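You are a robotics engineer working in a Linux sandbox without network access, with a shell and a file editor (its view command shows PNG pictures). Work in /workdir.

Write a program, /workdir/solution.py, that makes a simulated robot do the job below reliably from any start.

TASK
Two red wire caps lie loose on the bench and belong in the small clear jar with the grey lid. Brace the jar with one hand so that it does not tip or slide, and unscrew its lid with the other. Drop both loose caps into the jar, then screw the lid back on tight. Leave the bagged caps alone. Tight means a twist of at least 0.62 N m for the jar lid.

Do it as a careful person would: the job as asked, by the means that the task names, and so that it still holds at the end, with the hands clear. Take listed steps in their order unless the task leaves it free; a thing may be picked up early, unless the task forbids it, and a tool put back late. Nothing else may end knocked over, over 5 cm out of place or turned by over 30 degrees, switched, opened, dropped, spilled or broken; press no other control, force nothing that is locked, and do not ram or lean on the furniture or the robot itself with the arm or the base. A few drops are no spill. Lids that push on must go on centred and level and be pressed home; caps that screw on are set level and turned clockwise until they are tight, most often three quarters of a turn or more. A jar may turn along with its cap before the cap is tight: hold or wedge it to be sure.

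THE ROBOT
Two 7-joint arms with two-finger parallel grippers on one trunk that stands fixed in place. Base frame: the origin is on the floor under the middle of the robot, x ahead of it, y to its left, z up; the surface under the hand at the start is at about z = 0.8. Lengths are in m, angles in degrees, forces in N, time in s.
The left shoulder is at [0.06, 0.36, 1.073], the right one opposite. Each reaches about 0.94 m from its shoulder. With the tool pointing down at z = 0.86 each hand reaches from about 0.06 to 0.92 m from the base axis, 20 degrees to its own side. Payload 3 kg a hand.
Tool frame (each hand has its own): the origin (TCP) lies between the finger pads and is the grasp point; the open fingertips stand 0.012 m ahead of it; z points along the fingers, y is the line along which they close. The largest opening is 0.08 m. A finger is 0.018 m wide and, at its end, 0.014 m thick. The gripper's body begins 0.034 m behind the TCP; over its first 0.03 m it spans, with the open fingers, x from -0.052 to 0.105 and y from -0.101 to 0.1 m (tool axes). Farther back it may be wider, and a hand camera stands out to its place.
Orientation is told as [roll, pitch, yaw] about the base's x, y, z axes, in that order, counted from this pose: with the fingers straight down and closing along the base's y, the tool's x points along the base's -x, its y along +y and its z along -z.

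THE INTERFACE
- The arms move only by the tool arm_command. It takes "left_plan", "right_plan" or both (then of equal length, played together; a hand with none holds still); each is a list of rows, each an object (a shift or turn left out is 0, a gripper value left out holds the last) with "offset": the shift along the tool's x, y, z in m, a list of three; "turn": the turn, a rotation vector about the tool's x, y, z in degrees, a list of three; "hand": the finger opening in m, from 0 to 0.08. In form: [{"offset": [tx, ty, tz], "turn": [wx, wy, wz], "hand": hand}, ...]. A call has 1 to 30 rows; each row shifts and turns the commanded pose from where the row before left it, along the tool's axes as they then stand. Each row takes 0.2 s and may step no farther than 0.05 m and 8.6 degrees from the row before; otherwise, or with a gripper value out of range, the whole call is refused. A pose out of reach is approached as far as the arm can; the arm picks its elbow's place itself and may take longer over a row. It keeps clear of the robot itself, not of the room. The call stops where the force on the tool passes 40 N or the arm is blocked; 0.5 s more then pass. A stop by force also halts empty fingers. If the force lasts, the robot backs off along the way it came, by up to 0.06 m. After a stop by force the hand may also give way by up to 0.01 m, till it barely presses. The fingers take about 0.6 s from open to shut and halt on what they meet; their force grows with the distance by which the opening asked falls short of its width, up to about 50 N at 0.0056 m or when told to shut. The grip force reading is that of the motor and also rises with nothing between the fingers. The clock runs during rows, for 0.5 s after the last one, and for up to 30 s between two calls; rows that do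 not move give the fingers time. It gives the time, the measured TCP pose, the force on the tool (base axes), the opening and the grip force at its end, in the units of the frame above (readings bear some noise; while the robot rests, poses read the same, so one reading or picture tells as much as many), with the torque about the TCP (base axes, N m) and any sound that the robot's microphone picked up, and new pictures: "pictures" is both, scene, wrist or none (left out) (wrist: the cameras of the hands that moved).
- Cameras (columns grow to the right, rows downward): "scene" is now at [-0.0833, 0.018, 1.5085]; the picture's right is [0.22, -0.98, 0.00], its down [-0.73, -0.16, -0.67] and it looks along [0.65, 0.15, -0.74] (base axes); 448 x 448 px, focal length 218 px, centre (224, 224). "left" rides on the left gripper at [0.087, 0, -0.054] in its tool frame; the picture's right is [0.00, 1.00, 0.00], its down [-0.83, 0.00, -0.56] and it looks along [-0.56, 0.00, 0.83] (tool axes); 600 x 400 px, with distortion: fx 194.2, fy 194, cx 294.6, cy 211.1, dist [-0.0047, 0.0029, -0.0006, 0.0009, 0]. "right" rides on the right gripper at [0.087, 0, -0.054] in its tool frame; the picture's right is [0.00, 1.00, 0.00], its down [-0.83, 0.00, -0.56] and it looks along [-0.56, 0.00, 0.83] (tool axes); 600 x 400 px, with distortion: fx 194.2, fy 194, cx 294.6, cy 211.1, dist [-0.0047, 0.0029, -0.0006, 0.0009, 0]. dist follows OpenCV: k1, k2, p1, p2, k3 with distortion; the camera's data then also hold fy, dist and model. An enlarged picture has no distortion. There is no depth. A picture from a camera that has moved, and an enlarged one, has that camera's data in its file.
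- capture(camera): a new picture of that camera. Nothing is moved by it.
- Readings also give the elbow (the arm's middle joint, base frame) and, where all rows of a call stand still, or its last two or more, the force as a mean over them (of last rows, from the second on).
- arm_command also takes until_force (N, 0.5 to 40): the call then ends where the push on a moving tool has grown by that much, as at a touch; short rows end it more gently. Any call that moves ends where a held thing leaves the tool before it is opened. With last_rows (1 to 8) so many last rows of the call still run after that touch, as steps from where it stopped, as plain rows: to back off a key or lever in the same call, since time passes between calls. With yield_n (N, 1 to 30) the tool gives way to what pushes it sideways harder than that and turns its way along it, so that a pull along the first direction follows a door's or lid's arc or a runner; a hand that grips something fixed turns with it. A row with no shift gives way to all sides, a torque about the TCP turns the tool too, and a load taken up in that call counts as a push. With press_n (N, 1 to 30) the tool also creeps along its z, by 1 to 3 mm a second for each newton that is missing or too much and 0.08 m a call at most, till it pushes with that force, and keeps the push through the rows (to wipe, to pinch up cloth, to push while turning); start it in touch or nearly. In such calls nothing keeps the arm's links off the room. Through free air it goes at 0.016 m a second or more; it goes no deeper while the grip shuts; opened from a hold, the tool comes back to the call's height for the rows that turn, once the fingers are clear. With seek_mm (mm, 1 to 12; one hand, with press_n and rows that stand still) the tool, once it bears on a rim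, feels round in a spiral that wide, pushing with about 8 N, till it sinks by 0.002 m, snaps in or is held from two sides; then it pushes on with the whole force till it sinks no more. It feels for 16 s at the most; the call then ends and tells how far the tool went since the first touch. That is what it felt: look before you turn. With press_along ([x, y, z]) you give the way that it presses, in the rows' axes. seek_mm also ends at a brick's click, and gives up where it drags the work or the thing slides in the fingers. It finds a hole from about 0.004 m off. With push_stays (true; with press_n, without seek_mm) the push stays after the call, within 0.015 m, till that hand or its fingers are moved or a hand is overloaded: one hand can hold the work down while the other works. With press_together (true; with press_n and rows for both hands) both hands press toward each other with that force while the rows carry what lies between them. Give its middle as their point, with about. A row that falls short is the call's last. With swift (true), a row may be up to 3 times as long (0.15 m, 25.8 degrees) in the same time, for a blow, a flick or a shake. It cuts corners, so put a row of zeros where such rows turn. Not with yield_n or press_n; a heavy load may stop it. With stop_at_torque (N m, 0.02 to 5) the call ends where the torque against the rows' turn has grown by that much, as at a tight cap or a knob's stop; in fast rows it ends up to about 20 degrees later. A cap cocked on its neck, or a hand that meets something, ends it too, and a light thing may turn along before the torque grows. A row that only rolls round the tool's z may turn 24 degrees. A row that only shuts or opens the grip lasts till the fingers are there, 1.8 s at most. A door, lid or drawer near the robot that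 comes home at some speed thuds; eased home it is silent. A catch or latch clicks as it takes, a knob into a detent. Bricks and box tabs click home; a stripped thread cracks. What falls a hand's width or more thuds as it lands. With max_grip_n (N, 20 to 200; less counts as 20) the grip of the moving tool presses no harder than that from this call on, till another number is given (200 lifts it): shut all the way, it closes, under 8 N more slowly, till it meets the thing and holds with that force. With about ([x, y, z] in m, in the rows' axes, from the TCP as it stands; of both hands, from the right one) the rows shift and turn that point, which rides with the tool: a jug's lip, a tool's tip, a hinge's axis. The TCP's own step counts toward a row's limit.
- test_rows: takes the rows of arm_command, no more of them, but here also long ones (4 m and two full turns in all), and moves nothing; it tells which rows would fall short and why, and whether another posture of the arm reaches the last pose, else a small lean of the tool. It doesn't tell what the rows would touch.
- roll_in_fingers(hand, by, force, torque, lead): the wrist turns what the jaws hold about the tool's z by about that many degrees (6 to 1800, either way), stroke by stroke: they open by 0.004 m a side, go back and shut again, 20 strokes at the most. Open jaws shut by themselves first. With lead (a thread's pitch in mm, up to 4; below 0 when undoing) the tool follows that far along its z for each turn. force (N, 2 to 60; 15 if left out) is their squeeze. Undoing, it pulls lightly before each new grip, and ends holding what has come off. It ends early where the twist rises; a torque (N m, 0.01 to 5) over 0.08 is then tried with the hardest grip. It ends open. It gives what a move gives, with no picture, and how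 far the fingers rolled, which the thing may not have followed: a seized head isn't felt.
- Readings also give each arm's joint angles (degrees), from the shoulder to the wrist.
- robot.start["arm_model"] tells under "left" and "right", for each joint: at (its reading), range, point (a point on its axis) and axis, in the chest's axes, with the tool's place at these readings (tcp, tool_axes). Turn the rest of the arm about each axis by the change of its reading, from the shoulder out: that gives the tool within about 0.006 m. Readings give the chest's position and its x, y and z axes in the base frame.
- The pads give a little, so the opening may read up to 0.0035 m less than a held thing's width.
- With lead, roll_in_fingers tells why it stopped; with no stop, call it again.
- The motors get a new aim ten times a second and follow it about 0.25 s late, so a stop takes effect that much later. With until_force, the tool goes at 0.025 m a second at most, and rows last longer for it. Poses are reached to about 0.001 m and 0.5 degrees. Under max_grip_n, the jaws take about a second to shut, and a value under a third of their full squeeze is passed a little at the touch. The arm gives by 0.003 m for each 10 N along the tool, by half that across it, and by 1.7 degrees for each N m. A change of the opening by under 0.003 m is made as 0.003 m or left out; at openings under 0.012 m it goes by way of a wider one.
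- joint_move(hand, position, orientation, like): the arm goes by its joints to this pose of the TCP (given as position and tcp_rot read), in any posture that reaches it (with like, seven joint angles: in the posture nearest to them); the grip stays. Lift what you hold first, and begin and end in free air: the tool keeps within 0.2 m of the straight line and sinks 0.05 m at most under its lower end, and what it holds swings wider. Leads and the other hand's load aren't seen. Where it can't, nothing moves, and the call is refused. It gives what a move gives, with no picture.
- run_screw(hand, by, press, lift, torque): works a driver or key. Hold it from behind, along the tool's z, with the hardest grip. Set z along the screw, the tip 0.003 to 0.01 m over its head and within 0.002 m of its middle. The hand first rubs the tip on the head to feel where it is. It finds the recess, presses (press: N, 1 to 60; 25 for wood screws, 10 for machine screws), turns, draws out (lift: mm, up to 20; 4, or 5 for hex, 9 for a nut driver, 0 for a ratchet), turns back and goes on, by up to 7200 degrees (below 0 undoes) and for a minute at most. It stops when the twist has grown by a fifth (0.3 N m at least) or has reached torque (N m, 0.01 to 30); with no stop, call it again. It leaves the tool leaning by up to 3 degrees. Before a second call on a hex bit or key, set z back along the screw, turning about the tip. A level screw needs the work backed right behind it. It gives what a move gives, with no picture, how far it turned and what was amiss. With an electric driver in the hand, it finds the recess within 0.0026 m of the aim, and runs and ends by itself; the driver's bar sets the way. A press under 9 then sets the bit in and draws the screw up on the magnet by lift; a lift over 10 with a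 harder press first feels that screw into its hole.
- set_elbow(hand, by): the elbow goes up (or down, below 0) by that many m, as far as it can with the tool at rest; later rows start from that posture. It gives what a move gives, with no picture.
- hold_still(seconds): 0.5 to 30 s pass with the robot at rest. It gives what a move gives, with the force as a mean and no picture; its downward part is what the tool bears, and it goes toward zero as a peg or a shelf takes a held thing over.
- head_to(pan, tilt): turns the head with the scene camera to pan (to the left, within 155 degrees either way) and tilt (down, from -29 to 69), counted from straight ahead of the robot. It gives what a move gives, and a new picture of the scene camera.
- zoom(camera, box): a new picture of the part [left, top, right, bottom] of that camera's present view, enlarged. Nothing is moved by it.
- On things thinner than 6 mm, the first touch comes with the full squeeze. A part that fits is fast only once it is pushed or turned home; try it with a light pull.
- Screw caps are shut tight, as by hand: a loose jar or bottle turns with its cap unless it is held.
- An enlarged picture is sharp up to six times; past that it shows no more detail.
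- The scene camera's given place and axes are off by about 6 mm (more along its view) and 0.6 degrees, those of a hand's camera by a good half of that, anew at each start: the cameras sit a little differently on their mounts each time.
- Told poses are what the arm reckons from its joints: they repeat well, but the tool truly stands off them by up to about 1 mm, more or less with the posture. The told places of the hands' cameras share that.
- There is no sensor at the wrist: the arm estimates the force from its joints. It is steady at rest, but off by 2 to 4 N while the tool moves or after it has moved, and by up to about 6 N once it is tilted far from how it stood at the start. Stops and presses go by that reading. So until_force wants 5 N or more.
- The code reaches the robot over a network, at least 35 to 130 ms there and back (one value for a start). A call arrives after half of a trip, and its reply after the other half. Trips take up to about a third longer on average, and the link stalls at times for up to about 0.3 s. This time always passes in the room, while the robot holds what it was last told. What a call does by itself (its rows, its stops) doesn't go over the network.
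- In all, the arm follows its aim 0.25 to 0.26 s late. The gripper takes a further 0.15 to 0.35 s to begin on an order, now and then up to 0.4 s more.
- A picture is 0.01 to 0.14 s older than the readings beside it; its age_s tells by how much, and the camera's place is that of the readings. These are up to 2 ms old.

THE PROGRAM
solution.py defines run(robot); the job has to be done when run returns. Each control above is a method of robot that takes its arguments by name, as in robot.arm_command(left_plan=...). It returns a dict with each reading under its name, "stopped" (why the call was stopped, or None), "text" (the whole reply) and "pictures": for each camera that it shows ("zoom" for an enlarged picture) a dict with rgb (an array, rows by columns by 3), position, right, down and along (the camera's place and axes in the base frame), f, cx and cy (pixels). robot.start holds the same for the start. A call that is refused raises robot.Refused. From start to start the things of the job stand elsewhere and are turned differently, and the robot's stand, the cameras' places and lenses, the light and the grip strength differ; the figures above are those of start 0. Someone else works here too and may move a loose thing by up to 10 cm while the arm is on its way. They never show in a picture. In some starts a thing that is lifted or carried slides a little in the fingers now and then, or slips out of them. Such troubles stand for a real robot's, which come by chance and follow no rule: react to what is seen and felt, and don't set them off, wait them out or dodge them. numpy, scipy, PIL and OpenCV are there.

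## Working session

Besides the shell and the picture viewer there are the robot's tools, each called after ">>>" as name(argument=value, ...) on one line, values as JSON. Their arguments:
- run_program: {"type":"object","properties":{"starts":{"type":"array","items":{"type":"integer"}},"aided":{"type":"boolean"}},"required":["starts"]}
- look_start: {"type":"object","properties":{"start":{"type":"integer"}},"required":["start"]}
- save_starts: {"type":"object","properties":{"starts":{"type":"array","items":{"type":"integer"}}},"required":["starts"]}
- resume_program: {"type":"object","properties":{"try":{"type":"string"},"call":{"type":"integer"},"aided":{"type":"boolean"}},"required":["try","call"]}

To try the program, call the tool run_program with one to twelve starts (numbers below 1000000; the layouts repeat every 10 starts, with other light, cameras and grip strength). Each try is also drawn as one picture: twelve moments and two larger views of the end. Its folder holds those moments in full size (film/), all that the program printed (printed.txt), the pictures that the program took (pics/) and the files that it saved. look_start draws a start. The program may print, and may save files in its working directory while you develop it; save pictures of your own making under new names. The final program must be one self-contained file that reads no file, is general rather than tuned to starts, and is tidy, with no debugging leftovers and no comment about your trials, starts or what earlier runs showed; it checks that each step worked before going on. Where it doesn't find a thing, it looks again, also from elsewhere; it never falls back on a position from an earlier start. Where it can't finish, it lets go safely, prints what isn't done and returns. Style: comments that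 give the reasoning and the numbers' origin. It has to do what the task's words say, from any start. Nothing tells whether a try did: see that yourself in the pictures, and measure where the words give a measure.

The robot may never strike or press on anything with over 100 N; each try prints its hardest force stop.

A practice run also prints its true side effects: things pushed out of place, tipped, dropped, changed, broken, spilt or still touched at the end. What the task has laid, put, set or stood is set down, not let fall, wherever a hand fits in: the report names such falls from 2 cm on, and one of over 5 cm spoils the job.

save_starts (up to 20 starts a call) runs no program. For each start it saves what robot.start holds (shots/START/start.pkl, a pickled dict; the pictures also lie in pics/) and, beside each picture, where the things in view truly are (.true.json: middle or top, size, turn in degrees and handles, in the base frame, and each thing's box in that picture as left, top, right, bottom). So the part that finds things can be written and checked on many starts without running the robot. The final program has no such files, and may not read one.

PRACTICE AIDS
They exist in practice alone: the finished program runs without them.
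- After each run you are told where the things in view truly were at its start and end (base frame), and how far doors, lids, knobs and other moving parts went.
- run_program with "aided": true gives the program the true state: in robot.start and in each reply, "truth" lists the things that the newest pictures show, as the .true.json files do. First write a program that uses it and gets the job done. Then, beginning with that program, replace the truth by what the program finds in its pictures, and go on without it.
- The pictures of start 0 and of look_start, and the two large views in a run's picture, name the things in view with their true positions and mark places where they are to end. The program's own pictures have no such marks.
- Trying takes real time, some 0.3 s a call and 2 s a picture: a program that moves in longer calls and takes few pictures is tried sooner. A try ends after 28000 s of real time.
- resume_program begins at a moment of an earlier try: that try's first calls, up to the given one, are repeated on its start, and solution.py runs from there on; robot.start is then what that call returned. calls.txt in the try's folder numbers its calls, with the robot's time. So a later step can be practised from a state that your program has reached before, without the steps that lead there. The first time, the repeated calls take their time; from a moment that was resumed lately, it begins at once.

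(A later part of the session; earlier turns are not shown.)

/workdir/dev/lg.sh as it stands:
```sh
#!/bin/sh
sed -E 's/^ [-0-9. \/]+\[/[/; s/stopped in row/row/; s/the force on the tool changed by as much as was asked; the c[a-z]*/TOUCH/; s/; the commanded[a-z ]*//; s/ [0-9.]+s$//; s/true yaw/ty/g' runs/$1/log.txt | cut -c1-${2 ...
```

```bash
cd /workdir && dev/lg.sh 025_start160 200 | awk '/turn_lid_over/{f=1} f' | head -60; sed -n '135,175p' runs/025_start160/calls.txt | tr '\n' ';'
```

```text
[ 217.5] == turn_lid_over
[ 217.5] #36 plan_shift [ 0.6979 -0.3201]->[ 0.6979 -0.3201] None
[ 217.5] #36 plan_shift [ 0.6979 -0.3201]->[ 0.6979 -0.3201] right z [ 0.  0. -1.] yaw -0
[ 217.5] == shift
[ 217.5] #36 plan_shift [ 0.52 -0.24]->[ 0.52 -0.24] left z [ 0.  0. -1.] yaw -60
[ 217.5] #36 plan_shift [ 0.52 -0.24]->[ 0.52 -0.24] right z [ 0.  0. -1.] yaw 15
[ 217.5] #36 plan_shift [ 0.6979 -0.3201]->[ 0.52 -0.24] right z [ 0.  0. -1.] yaw 30
[ 223.1] #37 find_round pick_up lid (array([ 0.6971, -0.3203]), np.float64(0.2)) sc 0.98 err [ 0.1 -0.3] ty 25.0 tilt 0
[ 224.1] #38 find_round pick_up lid (array([ 0.6972, -0.3203]), np.float64(0.3)) sc 0.98 err [ 0.2 -0.3] ty 25.0 tilt 0
[ 228.4]    grip pick_up right  [ 0.697  -0.3207  0.8158] 0.0707 F [-0.7, 0.3, 1.3]  
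[ 238.8]    glide set_down right row 19 (right hand): the force on the tool changed by as much as was asked; the [ 0.52   -0.2397  0.8156] 0.0707 F [-0.5, 0.3, 2.4]  
[ 239.8]    release set_down right  [ 0.52   -0.2398  0.8156] 0.0801 F [-0.5, 0.3, 2.5]  
[ 243.3] == survey
[ 243.3] #40 find_jar [ 0.6607 -0.1626] err [-2.3 -1.6] ty 79.0 tilt 0
[ 243.3] #40 find_lid [ 0.5204 -0.24  ] sc [0.95 0.98] err [ 0.4 -1. ] ty 25.0 tilt 0
[ 243.3] #40 find_caps []
[ 243.3] == turn_lid_over
[ 243.3] #40 plan_shift [ 0.5204 -0.24  ]->[ 0.5204 -0.24  ] left z [ 0.  0. -1.] yaw -45
[ 243.3] #40 plan_shift [ 0.5204 -0.24  ]->[ 0.5204 -0.24  ] right z [ 0.  0. -1.] yaw 15
[ 243.3] !! turn_lid_over Refused('it found no way there; nothing moved') Traceback (most recent call last):
  File "solution.py", line 1555, in g
    try: return f(self,*a,**k)
                ~^^^^^^^^^^^^^
  File "solution.py", line 1120, in turn_lid_over
    place = self.pick_up(LYING_LID, self.lid, reaches[0])
  File "solution.py", line 1053, in pick_up
    self.travel(hand, (at_height(place, TRAVEL_Z), rotation), joints)
    ~~~~~~~~~~~^^^^^^^^^^^^^^^^^^^^^^^^^^^^^^^^^^^^^^^^^^^^^^^^^^^^^^
  File "solution.py", line 881, in travel
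    self.now = self.robot.joint_move(hand=hand, position=pose[0].tolist(), orientation=angles.tolist(), **like)
               ~~~~~~~~~~~~~~~~~~~~~^^^^^^^^^^^^^^^^^^^^^^^^^^^^^^^^^^^^^^^^^^^^^^^^^^^^^^^^^^^^^^^^^^^^^^^^^^^
           ~~~~~~~~~~~~^^
Refused: it found no way there; nothing moved

[ 243.3] == recover
[ 247.0] == survey
[ 247.0] #42 find_jar [ 0.6616 -0.1619] err [-1.4 -0.9] ty 79.0 tilt 0
[ 247.0] #42 find_lid [ 0.5208 -0.2396] sc [0.94 0.98] err [ 0.8 -0.6] ty 25.0 tilt 0
[ 247.0] #42 find_caps []
[ 247.0] == turn_lid_over
[ 247.0] #42 plan_shift [ 0.5208 -0.2396]->[ 0.5208 -0.2396] left z [ 0.  0. -1.] yaw -45
[ 247.0] #42 plan_shift [ 0.5208 -0.2396]->[ 0.5208 -0.2396] right z [ 0.  0. -1.] yaw 15
[ 247.0] !! turn_lid_over Refused('it found no way there; nothing moved') Traceback (most recent call last):
  File "solution.py", line 1555, in g
    try: return f(self,*a,**k)
                ~^^^^^^^^^^^^^
  File "solution.py", line 1120, in turn_lid_over
    place = self.pick_up(LYING_LID, self.lid, reaches[0])
  File "solution.py", line 1053, in pick_up
    self.travel(hand, (at_height(place, TRAVEL_Z), rotation), joints)
    ~~~~~~~~~~~^^^^^^^^^^^^^^^^^^^^^^^^^^^^^^^^^^^^^^^^^^^^^^^^^^^^^^
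  File "solution.py", line 881, in travel
    self.now = self.robot.joint_move(hand=hand, position=pose[0].tolist(), orientation=angles.tolist(), **like)
               ~~~~~~~~~~~~~~~~~~~~~^^^^^^^^^^^^^^^^^^^^^^^^^^^^^^^^^^^^^^^^^^^^^^^^^^^^^^^^^^^^^^^^^^^^^^^^^^^
135 208.7 s arm_command;136 210.5 s arm_command;137 211.6 s arm_command;138 213.2 s arm_command;139 214.5 s arm_command;140 217.5 s joint_move;141 217.6 s capture;142 217.6 s capture;143 221.5 s joint_move;144 223.1 s arm_command;145 223.1 s capture;146 224.1 s arm_command;147 224.1 s capture;148 225.0 s arm_command;149 226.7 s arm_command;150 228.4 s arm_command;151 229.7 s arm_command;152 234.3 s arm_command;153 238.8 s arm_command;154 239.8 s arm_command;155 241.9 s arm_command;156 243.3 s joint_move;157 243.3 s capture;158 243.4 s capture;159 247.0 s hold_still;160 247.0 s capture;161 247.1 s capture;162 250.5 s hold_still;163 250.5 s capture;164 250.6 s capture;165 254.1 s hold_still;166 254.1 s capture;167 254.2 s capture;168 257.5 s hold_still;169 257.6 s capture;170 257.6 s capture;171 261.2 s hold_still;172 261.2 s capture;173 261.3 s capture;174 264.7 s hold_still;175 264.8 s capture;
```

```bash
cd /workdir && dev/lg.sh 025_start163 180 | awk '/turn_lid_over/{f=1} f' | grep -v "plan_\|find_caps\|find_jar" | head -60; grep -h hollow runs/025_*/log.txt | cut -c1-50
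```

```text
[ 197.2] == turn_lid_over
[ 203.0] #33 find_round pick_up lid (array([0.5301, 0.1176]), np.float64(0.3)) sc 0.97 err [0.1 0.6] ty 148.0 tilt 0
[ 204.3] #34 find_round pick_up lid (array([0.5304, 0.118 ]), np.float64(0.2)) sc 0.95 err [0.4 1. ] ty 148.0 tilt 0
[ 208.9]    grip pick_up left  [0.5302 0.118  0.8163] 0.0702 F [0.5, 0.2, 1.9]  
[ 218.2] == take_over
[ 219.4] #35 find_round g lid (array([0.0043, 0.0004]), np.float64(-6.9)) sc 0.97 err [-595.7    9.4] ty -175.0 tilt 90
[ 224.4]    grip take_over right  [ 0.6051 -0.0118  1.0999] 0.0713 F [2.3, -0.2, 1.4]  
[ 238.3]    glide set_down right  [0.5305 0.1177 0.8128] 0.0713 F [-0.9, -0.6, 1.5]  
[ 239.3]    release set_down right  [0.5303 0.1178 0.8134] 0.0799 F [-0.6, 0.1, 1.7]  
[ 244.1] == survey
[ 244.1] #37 find_lid [0.5252 0.1168] sc [0.92 0.82] err [-0.8  1.8] ty 138.0 tilt 180
[ 244.1] == close_jar
[ 244.1] == brace
[ 253.1] #39 find_round brace jar (array([ 0.529 , -0.0436]), np.float64(1.6)) sc 0.64 err [-1.  -2.6] ty -158.0 tilt 0
[ 256.1] #40 find_round brace jar (array([ 0.5296, -0.0417]), np.float64(0.3)) sc 0.79 err [-0.4 -0.7] ty -158.0 tilt 0
[ 258.1] #41 find_round brace jar (array([ 0.5292, -0.0414]), np.float64(0.2)) sc 0.84 err [-0.8 -0.4] ty -158.0 tilt 0
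[ 262.2]    grip brace right  [ 0.5289 -0.0465  0.858 ] 0.0702 F [1.5, -0.1, 1.3]  
[ 262.2] == align
[ 262.2] #42 find_round align jar (array([ 0.5288, -0.041 ]), np.float64(-0.1)) sc 0.92 err [-0.2  0. ] ty -158.0 tilt 0
[ 266.4] #43 find_round g jar (array([ 0.5295, -0.0405]), np.float64(1.6)) sc 0.84 err [0.5 0.5] ty -158.0 tilt 0
[ 272.3] #44 find_round pick_up lid (array([0.5269, 0.1129]), np.float64(-3.1)) sc 0.92 err [ 0.9 -2.1] ty 138.0 tilt 180
[ 272.3] #44 hollow True 0.59
[ 272.3] !! close_jar Again('the lid lies the other way up')
[ 272.3] == recover
[ 279.0] #45 find_lid_close None 0.52
[ 279.0] == unbrace
[ 290.7] == survey
[ 290.7] #47 find_lid [0.5258 0.1184] sc [0.92 0.81] err [-0.2  3.4] ty 138.0 tilt 180
[ 290.7] == turn_lid_over
[ 295.7] #48 find_round pick_up lid (array([0.5273, 0.1145]), np.float64(-4.1)) sc 0.95 err [ 1.3 -0.5] ty 138.0 tilt 180
[ 295.7] #48 hollow True 0.61
[ 296.9] #49 find_round pick_up lid (array([0.5275, 0.1142]), np.float64(-2.8)) sc 0.94 err [ 1.5 -0.8] ty 138.0 tilt 180
[ 296.9] #49 hollow True 0.54
[ 301.5]    grip pick_up left  [0.5275 0.1141 0.8168] 0.0713 F [1.8, -1.5, 0.7]  
[ 310.8] == take_over
[ 312.0] #50 find_round g lid (array([-0.0001,  0.001 ]), np.float64(-0.2)) sc 0.65 err [-600.1   11. ] ty -178.0 tilt 90
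[ 316.9]    grip take_over right  [ 0.5994 -0.0186  1.1018] 0.0698 F [0.5, -0.1, 1.0]  
[ 331.4]    glide set_down right row 8 (right hand): the force on the tool changed by as much as was asked; the  [0.5281 0.114  0.8158] 0.0698 F [-1.5, -0.2, 1.9]  
[ 332.6]    release set_down right  [0.5282 0.1139 0.8158] 0.0799 F [-1.4, -0.1, 1.6]  
[ 337.3] == survey
[ 337.3] #52 find_lid [0.5284 0.1154] sc [0.96 0.96] err [-0.6  0.4] ty 147.0 tilt 0
[ 337.3] == close_jar
[ 337.3] == brace
[ 346.0] #54 find_round brace jar (array([ 0.5287, -0.0421]), np.float64(0.4)) sc 0.76 err [-0.3 -0.1] ty -158.0 tilt 0
[ 348.9] #55 find_round brace jar (array([ 0.5288, -0.0426]), np.float64(0.1)) sc 0.78 err [-0.2 -0.6] ty -158.0 tilt 0
[ 350.8] #56 find_round brace jar (array([ 0.5288, -0.0417]), np.float64(-0.1)) sc 0.83 err [-0.2  0.3] ty -158.0 tilt 0
[ 354.9]    grip brace right  [ 0.5284 -0.0481  0.8583] 0.0698 F [1.3, -1.1, 0.5]  
[ 354.9] == align
[ 354.9] #57 find_round align jar (array([ 0.5283, -0.0415]), np.float64(-0.0)) sc 0.91 err [-0.7  0.5] ty -158.0 tilt 0
[ 359.2] #58 find_round g jar (array([ 0.529 , -0.0411]), np.float64(1.8)) sc 0.83 err [-0.   0.9] ty -158.0 tilt 0
[ 363.6] #59 find_round pick_up lid (array([0.5288, 0.1146]), np.float64(0.2)) sc 0.95 err [-0.2 -0.4] ty 147.0 tilt 0
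[ 363.6] #59 hollow False 1.07
[ 364.8] #60 find_round pick_up lid (array([0.5287, 0.1147]), np.float64(0.3)) sc 0.91 err [-0.3 -0.3] ty 147.0 tilt 0
[ 364.8] #60 hollow False 1.01
[ 369.7]    grip pick_up left  [0.5284 0.1146 0.8161] 0.0702 F [1.3, -0.1, 1.3] tw 0.07 
[ 374.7] #61 find_lid_close [ 0.5286 -0.041 ] h 26.0 sl 0.0 sc 0.60 n 2 err [ 0.6  1.  -0.3] ty -179.0 tilt 0 jar [0.529, -0.042] -158.0
[ 376.9] #62 find_lid_close [ 0.5298 -0.0408] h 18.8 sl 0.0 sc 0.67 n 2 err [ 0.8  1.2 -0.4] ty -179.0 tilt 0 jar [0.529, -0.042] -158.0
[ 380.9]    glide set_lid_on left row 8 (left hand): TOUCH [ 0.5285 -0.0415  0.9063] 0.0702 F [0.7, 0.9, 2.5] tw 0.04 
[ 380.9] #63 find_lid_close [ 0.5294 -0.0409] h 2.6 sl 0.0 sc 0.69 n 2 err [ 0.4  1.1 -0.6] ty -179.0 tilt 0 jar [0.529, -0.042] -158.0
[ 382.3]    release set_lid_on left  [ 0.5281 -0.0416  0.906 ] 0.0799 F [1.7, -0.1, 0.9] tw 0.03 
[ 272.3] #44 hollow True 0.59 0.0s
[ 295.7] #48 hollow True 0.61 0.0s
[ 296.9] #49 hollow True 0.54 0.0s
[ 363.6] #59 hollow False 1.07 0.0s
[ 364.8] #60 hollow False 1.01 0.0s
[ 291.9] #48 hollow True 0.67 0.0s
[ 315.4] #52 hollow True 0.67 0.0s
[ 316.5] #53 hollow True 0.67 0.0s
[ 385.3] #63 hollow False 1.01 0.0s
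[ 386.4] #64 hollow False 0.98 0.0s
```

View /workdir/runs/025_start160/film.png

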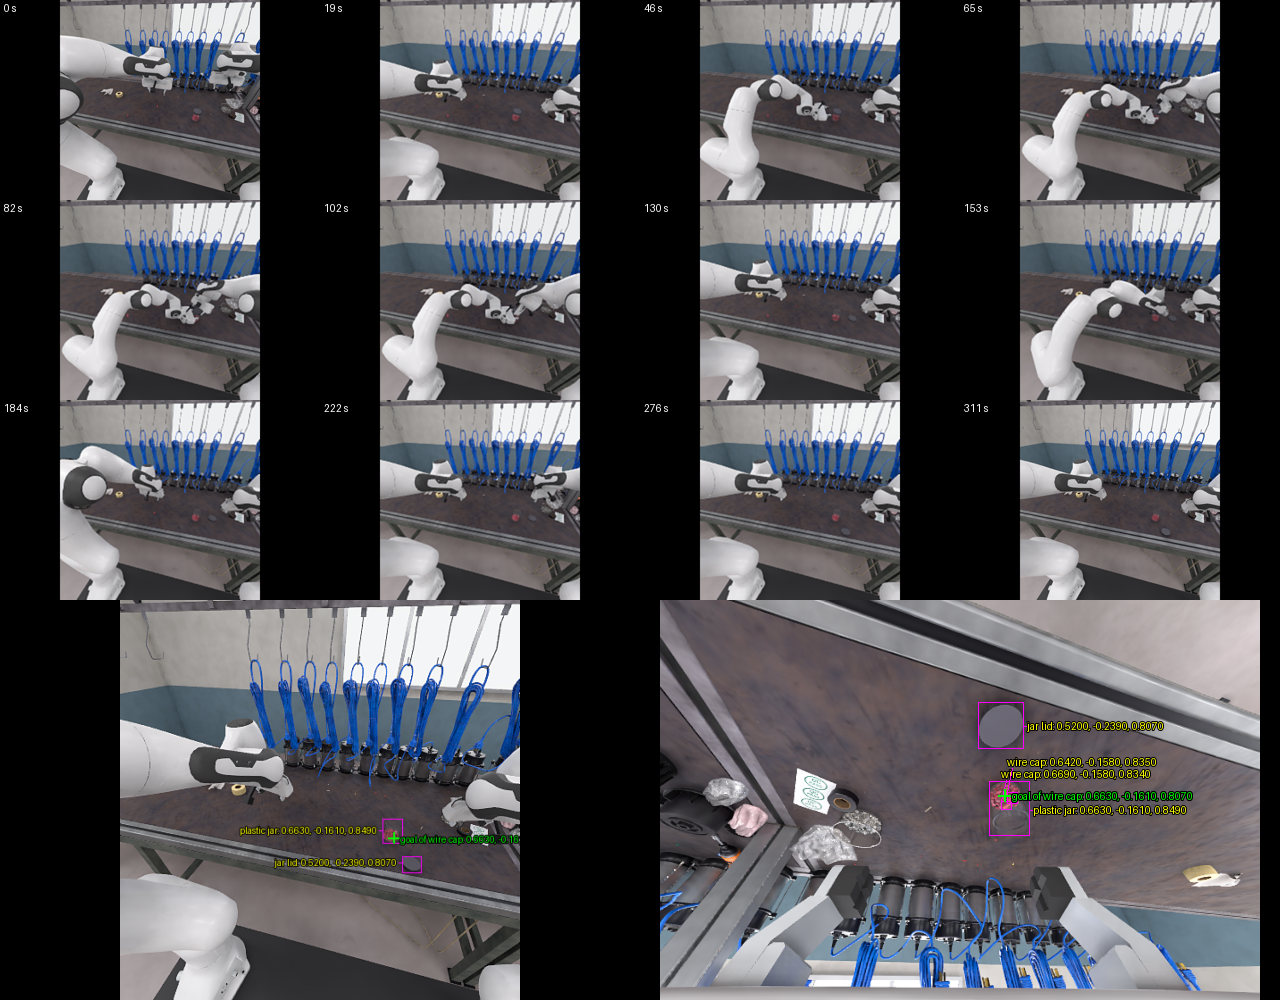

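```bash
cd /workdir && cp final_v1.py solution.py && md5sum solution.py final_v1.py && wc -l src/*.py && cat build.sh && cat src/a_head.py
```

```text
c952421ccfa6e698bdb16f6ee51292ed  solution.py
c952421ccfa6e698bdb16f6ee51292ed  final_v1.py
  281 src/a_head.py
  203 src/b2_find.py
  141 src/b_view.py
  172 src/c_plan.py
  700 src/d_job.py
 1497 total
#!/bin/sh
cd /workdir; cat src/a_head.py src/b_view.py src/b2_find.py src/c_plan.py src/d_job.py "$@" > solution.py; python3 -c "import ast;ast.parse(open('/workdir/solution.py').read())"; wc -l solution.py
"""Put two loose wire caps into the clear jar and screw its lid back on.

One hand grips the jar from the side while the other unscrews the lid from
above, in short strokes, and lays it on the bench. The caps are then carried
into the jar one by one, the jar is braced again, and the lid is set on and
turned tight. Everything is found with the hand cameras, which first measure
their own mounting error against the grain of the bench.

Lengths are in m, angles in degrees. A pose is (position, rotation matrix) of
the TCP in the base frame. "Heading" is a direction in the bench's plane,
counted from the base's x towards its y.
"""
import warnings
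from collections import namedtuple
from itertools import combinations, product

import cv2
import numpy as np
from scipy.optimize import least_squares
from scipy.spatial.transform import Rotation

HANDS = ("left", "right")
SIDE = {"left": 1, "right": -1}
OTHER = {"left": "right", "right": "left"}
UP = np.array([0.0, 0.0, 1.0])

# The bench and the things on it, as measured; heights are over the floor.
BENCH = 0.800
WORK_X = (0.32, 1.02)        # from the front rail to the row of pumps
WORK_Y = (-0.48, 0.68)       # the bagged caps lie further to the right
MIDDLE = (0.64, 0.0)         # of what both hands reach
CORDS_X = 0.88               # cords hang over the bench a few cm behind this
JAR_R = 0.036                # jar and lid are equally wide
LID_H = 0.0135
RIM = BENCH + 0.098          # the open jar's mouth
LID_TOP = BENCH + 0.1015     # the lid's top when it is screwed home
RING_Z = BENCH + 0.084       # the grey ring that stays on the open jar's neck
CAP_R, CAP_H = 0.0055, 0.022
LOOSE_CAPS = 2

PITCH = 0.0033 / 360         # the lid's rise for each degree
THREAD = 270                 # degrees from tight to free
# The twist to screw it to, in N m: the 0.62 asked for, plus well over the 0.2 by
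# which the arms may misjudge it. Much more would turn the jar in the bracing hand.
TIGHT = 0.95

# What shows of lid and ring in a picture, as circles: each a radius and a height.
LID = ((0.0357, 0.0),)       # the edge of its top
RING = ((0.0329, 0.0006), (0.0354, -0.0015))

# How the hands hold the jar. The bracing hand lies almost level, camera up,
# 9 mm over the bench with its lowest part. Its camera then stands beside the
# lid, so the lid hand leans away from it and keeps within 38 degrees of
# facing it, which leaves over 10 mm between the two hands.
BRACE_Z = BENCH + 0.058
BRACE_TILT = 3.0
BRACE_SHORT = 0.006          # TCP short of the axis: the palm is 0.034 behind it
LID_LEAN = 25.0
LID_GRIP = 0.003             # TCP over the lid's top: the tips end above its skirt
SWING = 38.0
OPEN = 0.08
CAP_OPENING = 0.04           # takes a cap whichever way it lies

MARGIN = 0.006               # kept from obstacles, whose places are known to about 4 mm
MOUTH_Z = RIM + 0.07         # from here a hand's camera sees the whole ring past a held cap
HOVER_Z = LID_TOP + LID_GRIP + 0.024     # a held lid clears the rim by 14 mm
TRAVEL_Z = BENCH + 0.23      # clear of the jar even if a joint move sinks 0.05
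TOUCH = 6                    # N; just over the arm's own error of 2 to 4 N
BUMP = 12                    # N; ends a move that should have touched nothing

# The round things: the shape to look for and its height, the TCP's height to
# grip it from above, and how high it is carried. The jar is barely lifted, so
# that it stays upright if it slips; the lid is carried over the caps.
Round = namedtuple("Round", "name shape z grip lift")
LYING_LID = Round("lid", LID, BENCH + LID_H, BENCH + LID_H + LID_GRIP, 0.035)
SHUT_JAR = Round("jar", LID, LID_TOP, LID_TOP - 0.002, 0.008)
OPEN_JAR = Round("jar", RING, RING_Z, RIM - 0.002, 0.008)

# Where the left hand looks over the bench from: x, y, z, yaw and lean; the
# right hand mirrors it. The first, where it rests, shows nearly all of it. The
# others show the front, the back, the side, and what lies behind the jar.
LOOKOUTS = ((0.48, 0.33, BENCH + 0.30, -15, 15), (0.46, 0.18, TRAVEL_Z, -20, -20), (0.68, 0.12, TRAVEL_Z, 0, 15),
            (0.60, 0.38, TRAVEL_Z, 50, 10), (0.72, 0.26, TRAVEL_Z, -110, 0))


class Trouble(Exception):
    """A step failed in a way that trying again will not mend."""


    """Things are not as planned: free the hands, look, and plan anew."""


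# ---------------------------------------------------------------- geometry

def heading(angle):
    return np.array([np.cos(np.radians(angle)), np.sin(np.radians(angle)), 0.0])


def bearing(start, end):
    return float(np.degrees(np.arctan2(end[1] - start[1], end[0] - start[0])))


def at_height(place, z):
    return np.array([place[0], place[1], z], float)


def apart(a, b):
    """Distance in the bench's plane."""
    return float(np.hypot(a[0] - b[0], a[1] - b[1]))


def askew(one, other):
    """The angle between two lines with these headings, 0 to 90."""
    return abs((one - other + 90) % 180 - 90)


def spin(axis, angle):
    """Rotation by angle about a unit axis (Rodrigues' formula)."""
    x, y, z = axis
    cross = np.array([[0, -z, y], [z, 0, -x], [-y, x, 0]])
    angle = np.radians(angle)
    return np.eye(3) + np.sin(angle) * cross + (1 - np.cos(angle)) * cross @ cross


def turn_vector(rotation):
    return Rotation.from_matrix(rotation).as_rotvec()


FINGERS_DOWN = np.diag([-1.0, 1.0, -1.0])


def from_above(yaw, lean=0.0):
    """Fingers down and leaning towards the heading yaw, the camera behind them."""
    return spin(UP, yaw) @ spin((0, 1, 0), -lean) @ FINGERS_DOWN


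def from_side(yaw):
    """Fingers almost level along the heading yaw, the camera on top."""
    return from_above(yaw + 180, BRACE_TILT - 90)


def lookout(hand, x, y, z, yaw, lean):
    return np.array([x, SIDE[hand] * y, z]), from_above(SIDE[hand] * yaw, lean)


def between(start, end, share):
    """The pose part of the way along the straight line between two poses."""
    turn = Rotation.from_rotvec(share * turn_vector(start[1].T @ end[1]))
    return start[0] + share * (end[0] - start[0]), start[1] @ turn.as_matrix()


def steps_between(start, end, shift, turn):
    angle = np.degrees(np.linalg.norm(turn_vector(start[1].T @ end[1])))
    return int(np.ceil(max(np.linalg.norm(end[0] - start[0]) / shift, angle / turn, 1)))


def block(corners, y_from, y_to):
    """Points 8 mm apart in a prism over four (x, z) corners, given in two pairs."""
    a, b, c, d = np.array(corners, float)
    sizes = (max(np.linalg.norm(b - a), np.linalg.norm(d - c)), np.linalg.norm(c - a), abs(y_to - y_from))
    s, t, w = (g.ravel() for g in np.meshgrid(*(np.linspace(0, 1, int(n / 0.008) + 2) for n in sizes)))
    shell = (s % 1 == 0) | (t % 1 == 0) | (w % 1 == 0)
    s, t, w = s[shell, None], t[shell, None], w[shell]
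    xz = (1 - t) * ((1 - s) * a + s * b) + t * ((1 - s) * c + s * d)
    return np.column_stack([xz[:, 0], y_from + w * (y_to - y_from), xz[:, 1]])


# The hand in its tool frame, measured in pictures of it: the tapered body, the
# box on its back, the camera, and the last link with its handle.
HAND_SHELL = np.vstack([
    block([(-0.019, -0.035), (0.019, -0.035), (-0.030, -0.100), (0.030, -0.100)], -0.102, 0.102),
    block([(-0.052, -0.048), (-0.028, -0.048), (-0.052, -0.088), (-0.028, -0.088)], -0.018, 0.018),
    block([(0.091, -0.036), (0.105, -0.058), (0.069, -0.050), (0.083, -0.072)], -0.013, 0.013),
    block([(-0.046, -0.110), (0.046, -0.110), (-0.046, -0.250), (0.046, -0.250)], -0.035, 0.035),
    block([(-0.034, -0.110), (0.034, -0.110), (-0.034, -0.150), (0.034, -0.150)], -0.085, 0.085),
])

# Where the white stripe along an open finger ends, on the side that faces the camera.
STRIPE_END = np.array([0.009, 0.0518, 0.0096])

Post = namedtuple("Post", "place radius top")    # an obstacle, as an upright cylinder


def hand_points(pose, opening):
    fingers = [block([(-0.009, front), (0.009, front), (-0.009, back), (0.009, back)],
                     side * opening / 2, side * (opening / 2 + thick))
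               for side in (1, -1) for front, back, thick in ((0.012, -0.008, 0.014), (-0.014, -0.035, 0.027))]
    return np.vstack([HAND_SHELL, *fingers]) @ pose[1].T + pose[0]


def room(points, posts):
    """The least distance from the points to any of the obstacles."""
    gaps = [np.maximum(np.hypot(*(points[:, :2] - post.place[:2]).T) - post.radius,
                       points[:, 2] - post.top).min() for post in posts]
    return min(gaps, default=1.0)


# -------------------------------------------------------------- kinematics

class Arm:
    """One arm's kinematics, to tell beforehand which poses it can work in."""

    # Rough postures from which the solver starts: fingers down, and level.
    DOWN = (0, 0, 0, 115, 0, 60, 0)
    LEVEL = (5, 45, 28, 105, 120, 55, 15)

    def __init__(self, start, hand):
        model = start["arm_model"][hand]
        chest, axes = np.array(start["chest position"]), np.array(start["chest axes"]).T
        self.zero = np.array(model["at"])
        self.points = np.array(model["point"]) @ axes.T + chest
        self.axes = np.array(model["axis"]) @ axes.T
        self.axes /= np.linalg.norm(self.axes, axis=1, keepdims=True)
        self.tool = axes @ model["tcp"] + chest, axes @ np.array(model["tool_axes"]).T
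        self.shoulder = self.points[0]
        self.low, self.high = np.array(model["range"]).T + [[8], [-8]]
        self.low[3] = 42        # the elbow is straight at 27, and weak near that

    def forward(self, joints):
        """The tool's pose, and a point on each joint's axis with that axis."""
        turn, shift, points, axes = np.eye(3), np.zeros(3), [], []
        for point, axis, angle in zip(self.points, self.axes, joints - self.zero):
            points.append(turn @ point + shift)
            axes.append(turn @ axis)
            turn = turn @ spin(axis, angle)
            shift = points[-1] - turn @ point
        return (turn @ self.tool[0] + shift, turn @ self.tool[1]), np.array(points), np.array(axes)

    def solve(self, pose, joints, settle=0):
        """Joint angles for a pose, near the given ones, or None.

        For the first `settle` rounds the spare freedom is used to draw the
        joints away from their limits.
        """
        joints = np.array(joints, float)
        middle, half = (self.low + self.high) / 2, (self.high - self.low) / 2
        for count in range(settle + 25):
            (position, rotation), points, axes = self.forward(joints)
            error = np.r_[pose[0] - position, 0.3 * turn_vector(pose[1] @ rotation.T)]
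            if count >= settle and np.linalg.norm(error) < 5e-4:
                return joints
            jacobian = np.vstack([np.cross(axes, position - points).T, 0.3 * axes.T])
            inverse = jacobian.T @ np.linalg.inv(jacobian @ jacobian.T + 2e-4 * np.eye(6))
            step = inverse @ error
            if count < settle:
                step -= (np.eye(7) - inverse @ jacobian) @ (0.1 * ((joints - middle) / half) ** 5)
            step *= min(1.0, 0.3 / max(np.abs(step).max(), 1e-9))
            joints = np.clip(joints + np.degrees(step), self.low, self.high)
        return None

    def posture(self, pose):
        """A comfortable posture for a pose, whatever the arm does now, or None."""
        if pose[1][2, 2] > -0.3:
            return self.solve(pose, self.LEVEL, settle=20)
        side = np.sign(self.shoulder[1])
        outward = bearing(self.shoulder, pose[0])
        roll = side * (bearing((0, 0), -pose[1][:, 0]) - outward)
        roll = (roll - self.low[6] + 24) % 360 + self.low[6] - 24
        return self.solve(pose, self.DOWN + np.array([-side * outward, 0, 0, 0, 0, 0, roll]), settle=12)

    def follow(self, joints, poses):
        """The postures at poses that are reached in turn along straight lines, or None."""
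        postures = []
        for pose in poses:
            if joints is None:
                return None
            start = self.forward(joints)[0]
            count = steps_between(start, pose, 0.08, 25)
            for index in range(count):
                joints = self.solve(between(start, pose, (index + 1) / count), joints)
                if joints is None:
                    return None
            postures.append(joints)
        return postures

    def spine(self, joints):
        """Points along the middle of the upper arm, forearm and wrist."""
        (position, rotation), points, _ = self.forward(joints)
        knots = [points[1], points[3], points[4], position - 0.207 * rotation[:, 2], position - 0.15 * rotation[:, 2]]
        return np.vstack([np.linspace(a, b, 8) for a, b in zip(knots, knots[1:])])
```

```bash
cd /workdir && cat src/c_plan.py
```

```text
# ---------------------------------------------------------------- planning

class Hold(namedtuple("Hold", "brace yaw near far")):
    """A way for both hands to work at the jar.

    The hand `brace` points along the heading yaw. The other one swings from
    `near` degrees towards its own shoulder to `far` degrees the other way.
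    """

    @property
    def turner(self):
        return OTHER[self.brace]

    @property
    def swing(self):
        """The lid hand's yaw at the clockwise and at the anticlockwise end of a stroke."""
        side = SIDE[self.turner]
        return sorted(self.yaw + 180 + side * angle for angle in (self.near, -self.far))

    def brace_pose(self, jar, back=BRACE_SHORT, z=BRACE_Z):
        return at_height(jar, z) - back * heading(self.yaw), from_side(self.yaw)

    def lid_pose(self, jar, z, yaw=None):
        """The lid hand on the jar's axis; without a yaw, in the middle of its swing."""
        return at_height(jar, z), from_above(np.mean(self.swing) if yaw is None else yaw, LID_LEAN)

    def aside(self, jar, z):
        """The lid hand a lid's width from the jar, on the side away from the bracing hand."""
        position, rotation = self.lid_pose(jar, z)
        return position - 0.085 * heading(np.mean(self.swing)), rotation

    def posts(self, jar):
        """The bracing hand as obstacles: its fingers round the jar, and its body and wrist."""
        return [Post(jar, JAR_R + 0.027, RIM), Post(jar - 0.13 * heading(self.yaw), 0.14, BENCH + 0.25)]


def plan_hold(arms, jar, posts, fars=(30.0, 15.0, 0.0)):
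    """The best Hold for a jar at this place among these obstacles, or None."""
    for far in fars:        # long strokes first, short ones at the edge of reach
        found = []
        for brace in HANDS:
            # Pointing straight away from its shoulder, a level hand would need
            # half a turn of the forearm; 25 to 65 degrees inwards it needs less.
            for inwards in (25, 35, 45, 55, 65):
                hold = Hold(brace, bearing(arms[brace].shoulder, jar) - SIDE[brace] * inwards, SWING, far)
                ease = rate_hold(arms, hold, jar, posts)
                if ease is not None:
                    found.append((ease, hold))
        if found:
            return max(found)[1]
    return None


def rate_hold(arms, hold, jar, posts):
    """How far the joints stay from their limits in a Hold; None if it cannot be done."""
    holder, turner = arms[hold.brace], arms[hold.turner]
    way_in = [hold.brace_pose(jar, back) for back in (0.09, 0.06, 0.03, BRACE_SHORT)]
    if room(np.vstack([hand_points(pose, OPEN) for pose in way_in]), posts) < MARGIN:
        return None
    bracing = holder.follow(holder.posture(hold.brace_pose(jar, 0.13, TRAVEL_Z)), way_in[::3])
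    if bracing is None:
        return None
    strokes = [hold.lid_pose(jar, LID_TOP + LID_GRIP, yaw) for yaw in hold.swing]
    turning = turner.follow(turner.posture(hold.aside(jar, TRAVEL_Z)), [hold.lid_pose(jar, HOVER_Z), *strokes * 2])
    if turning is None:
        return None
    # The links are about 0.06 thick in radius: they must clear the bench, the cords and each other.
    spine = holder.spine(bracing[-1])
    others = np.vstack([turner.spine(joints) for joints in turning])
    if (holder.forward(bracing[-1])[1][4, 2] < BRACE_Z + 0.03 or others[:, 0].max() > CORDS_X - 0.04
            or np.linalg.norm(spine[:, None] - others[None], axis=2).min() < 0.16):
        return None
    return min(np.minimum(joints - arm.low, arm.high - joints).min()
               for arm, postures in ((holder, bracing), (turner, turning)) for joints in postures)


# How to come down on a thing: the hand, its rotation, and the arm's posture at travelling height.
Reach = namedtuple("Reach", "hand rotation joints")


def fits(pose, opening, posts):
    """Whether a hand in this pose clears the obstacles, the bench and the cords."""
    points = hand_points(pose, opening)
    high = points[points[:, 2] > BENCH + 0.08]
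    return (room(points, posts) > MARGIN and points[:len(HAND_SHELL), 2].min() > BENCH + MARGIN
            and high[:, 0].max() < max(CORDS_X + 0.02, pose[0][0] + 0.04))


def leaning(outward, leans, across=None):
    """Rotations from above, the upright ones that face outward from the shoulder first.

    With `across`, those that close within 15 degrees of square to that heading
    come before all others.
    """
    yaws = np.r_[np.arange(-180, 180, 15), [] if across is None else [across, across + 180]]
    options = [(0 if across is None else max(askew(yaw, across), 15),
                abs(lean) * 5 + abs((yaw - outward + 180) % 360 - 180), yaw, lean) for lean in leans for yaw in yaws]
    return [from_above(yaw, lean) for *_, yaw, lean in sorted(options)]


def nearest_first(arms, place):
    return sorted(arms.items(), key=lambda item: apart(item[1].shoulder, place))


def cap_pose(place, rotation):
    """The pose to grip a cap in: the lowest corner of the fingertips 2 mm over the bench."""
    return at_height(place, BENCH + 0.002 + np.abs(rotation[2]) @ (0.009, 0, 0.012)), rotation


def plan_cap(arms, cap, jar, posts):
    """The Reach for a cap and the rotation in which to let it go over the jar, or None."""
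    for hand, arm in nearest_first(arms, cap.place):
        for drop in leaning(bearing(arm.shoulder, jar), (0, 15, 30)):
            mouth = [(at_height(jar, z), drop) for z in (MOUTH_Z, RIM)]
            if arm.follow(arm.posture(mouth[0]), mouth) is not None:
                break
        else:
            continue
        for rotation in leaning(bearing(arm.shoulder, cap.place), (0, 15, -30, -45, -60), cap.axis):
            pose = cap_pose(cap.place, rotation)
            if fits(pose, CAP_OPENING, posts):
                joints = arm.posture((at_height(cap.place, TRAVEL_Z), rotation))
                if arm.follow(joints, [pose, (at_height(cap.place, MOUTH_Z), rotation), *mouth]) is not None:
                    return Reach(hand, rotation, joints), drop
    return None


def plan_lid(arms, hold, jar, place, posts):
    """The Reach in which the lid hand lays the lid at a place, or takes it up from there; or None."""
    arm, start = arms[hold.turner], hold.aside(jar, HOVER_Z)
    joints = arm.posture(hold.aside(jar, TRAVEL_Z))
    for swing in (0, 30, 60, -30, 90, -60):
        rotation = from_above(np.mean(hold.swing) + SIDE[hold.turner] * swing, LID_LEAN)
        over, down, up = ((at_height(place, z), rotation) for z in (HOVER_Z, LYING_LID.grip, TRAVEL_Z))
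        if all(fits(pose, OPEN, posts + hold.posts(jar)) for pose in (between(start, over, 0.5), down)):
            postures = arm.follow(joints, [start, over, down, up])
            if postures is not None:
                return Reach(hold.turner, rotation, postures[-1])
    return None


def plan_shift(arms, thing, start, end, posts, leans=(0, -30, -45, -60)):
    """The Reach for carrying a Round thing straight from start to end without turning it, or None."""
    way = np.linspace(at_height(start, thing.grip), at_height(end, thing.grip), 9)
    # Its underside keeps 15 mm from what it cannot pass over, or at least comes no nearer.
    taller = [post for post in posts if post.top > BENCH + thing.lift - MARGIN]
    if room(np.linspace(start, end, 30), taller) < min(JAR_R + 0.015, room(start[None], taller) - 0.001):
        return None
    for hand, arm in nearest_first(arms, (start + end) / 2):
        for rotation in leaning(bearing(arm.shoulder, start), leans):
            if all(fits((position, rotation), OPEN, posts) for position in way):
                joints = arm.posture((at_height(start, TRAVEL_Z), rotation))
                if arm.follow(joints, [(at, rotation) for at in (way[0], way[-1], at_height(end, TRAVEL_Z))]):
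                    return Reach(hand, rotation, joints)
    return None


def plan_turnover(arms, place, posts):
    """An upright Reach of each hand for a lid at this place; None unless both have one."""
    reaches = [plan_shift({hand: arms[hand]}, LYING_LID, place, place, posts, leans=[0]) for hand in HANDS]
    return reaches if all(reaches) else None


# To pass the lid on, the hands face each other, level and well over the jar.
GIVING = np.array([0.60, 0.0, BENCH + 0.30]), from_above(90, -90)


def taking(gap):
    """The right hand this far short of the lid in the left one, rolled so that their fingers cross."""
    return GIVING[0] - (0, LID_H + 2 * LID_GRIP + gap, 0), from_above(-90, -90) @ spin(UP, -90)
```

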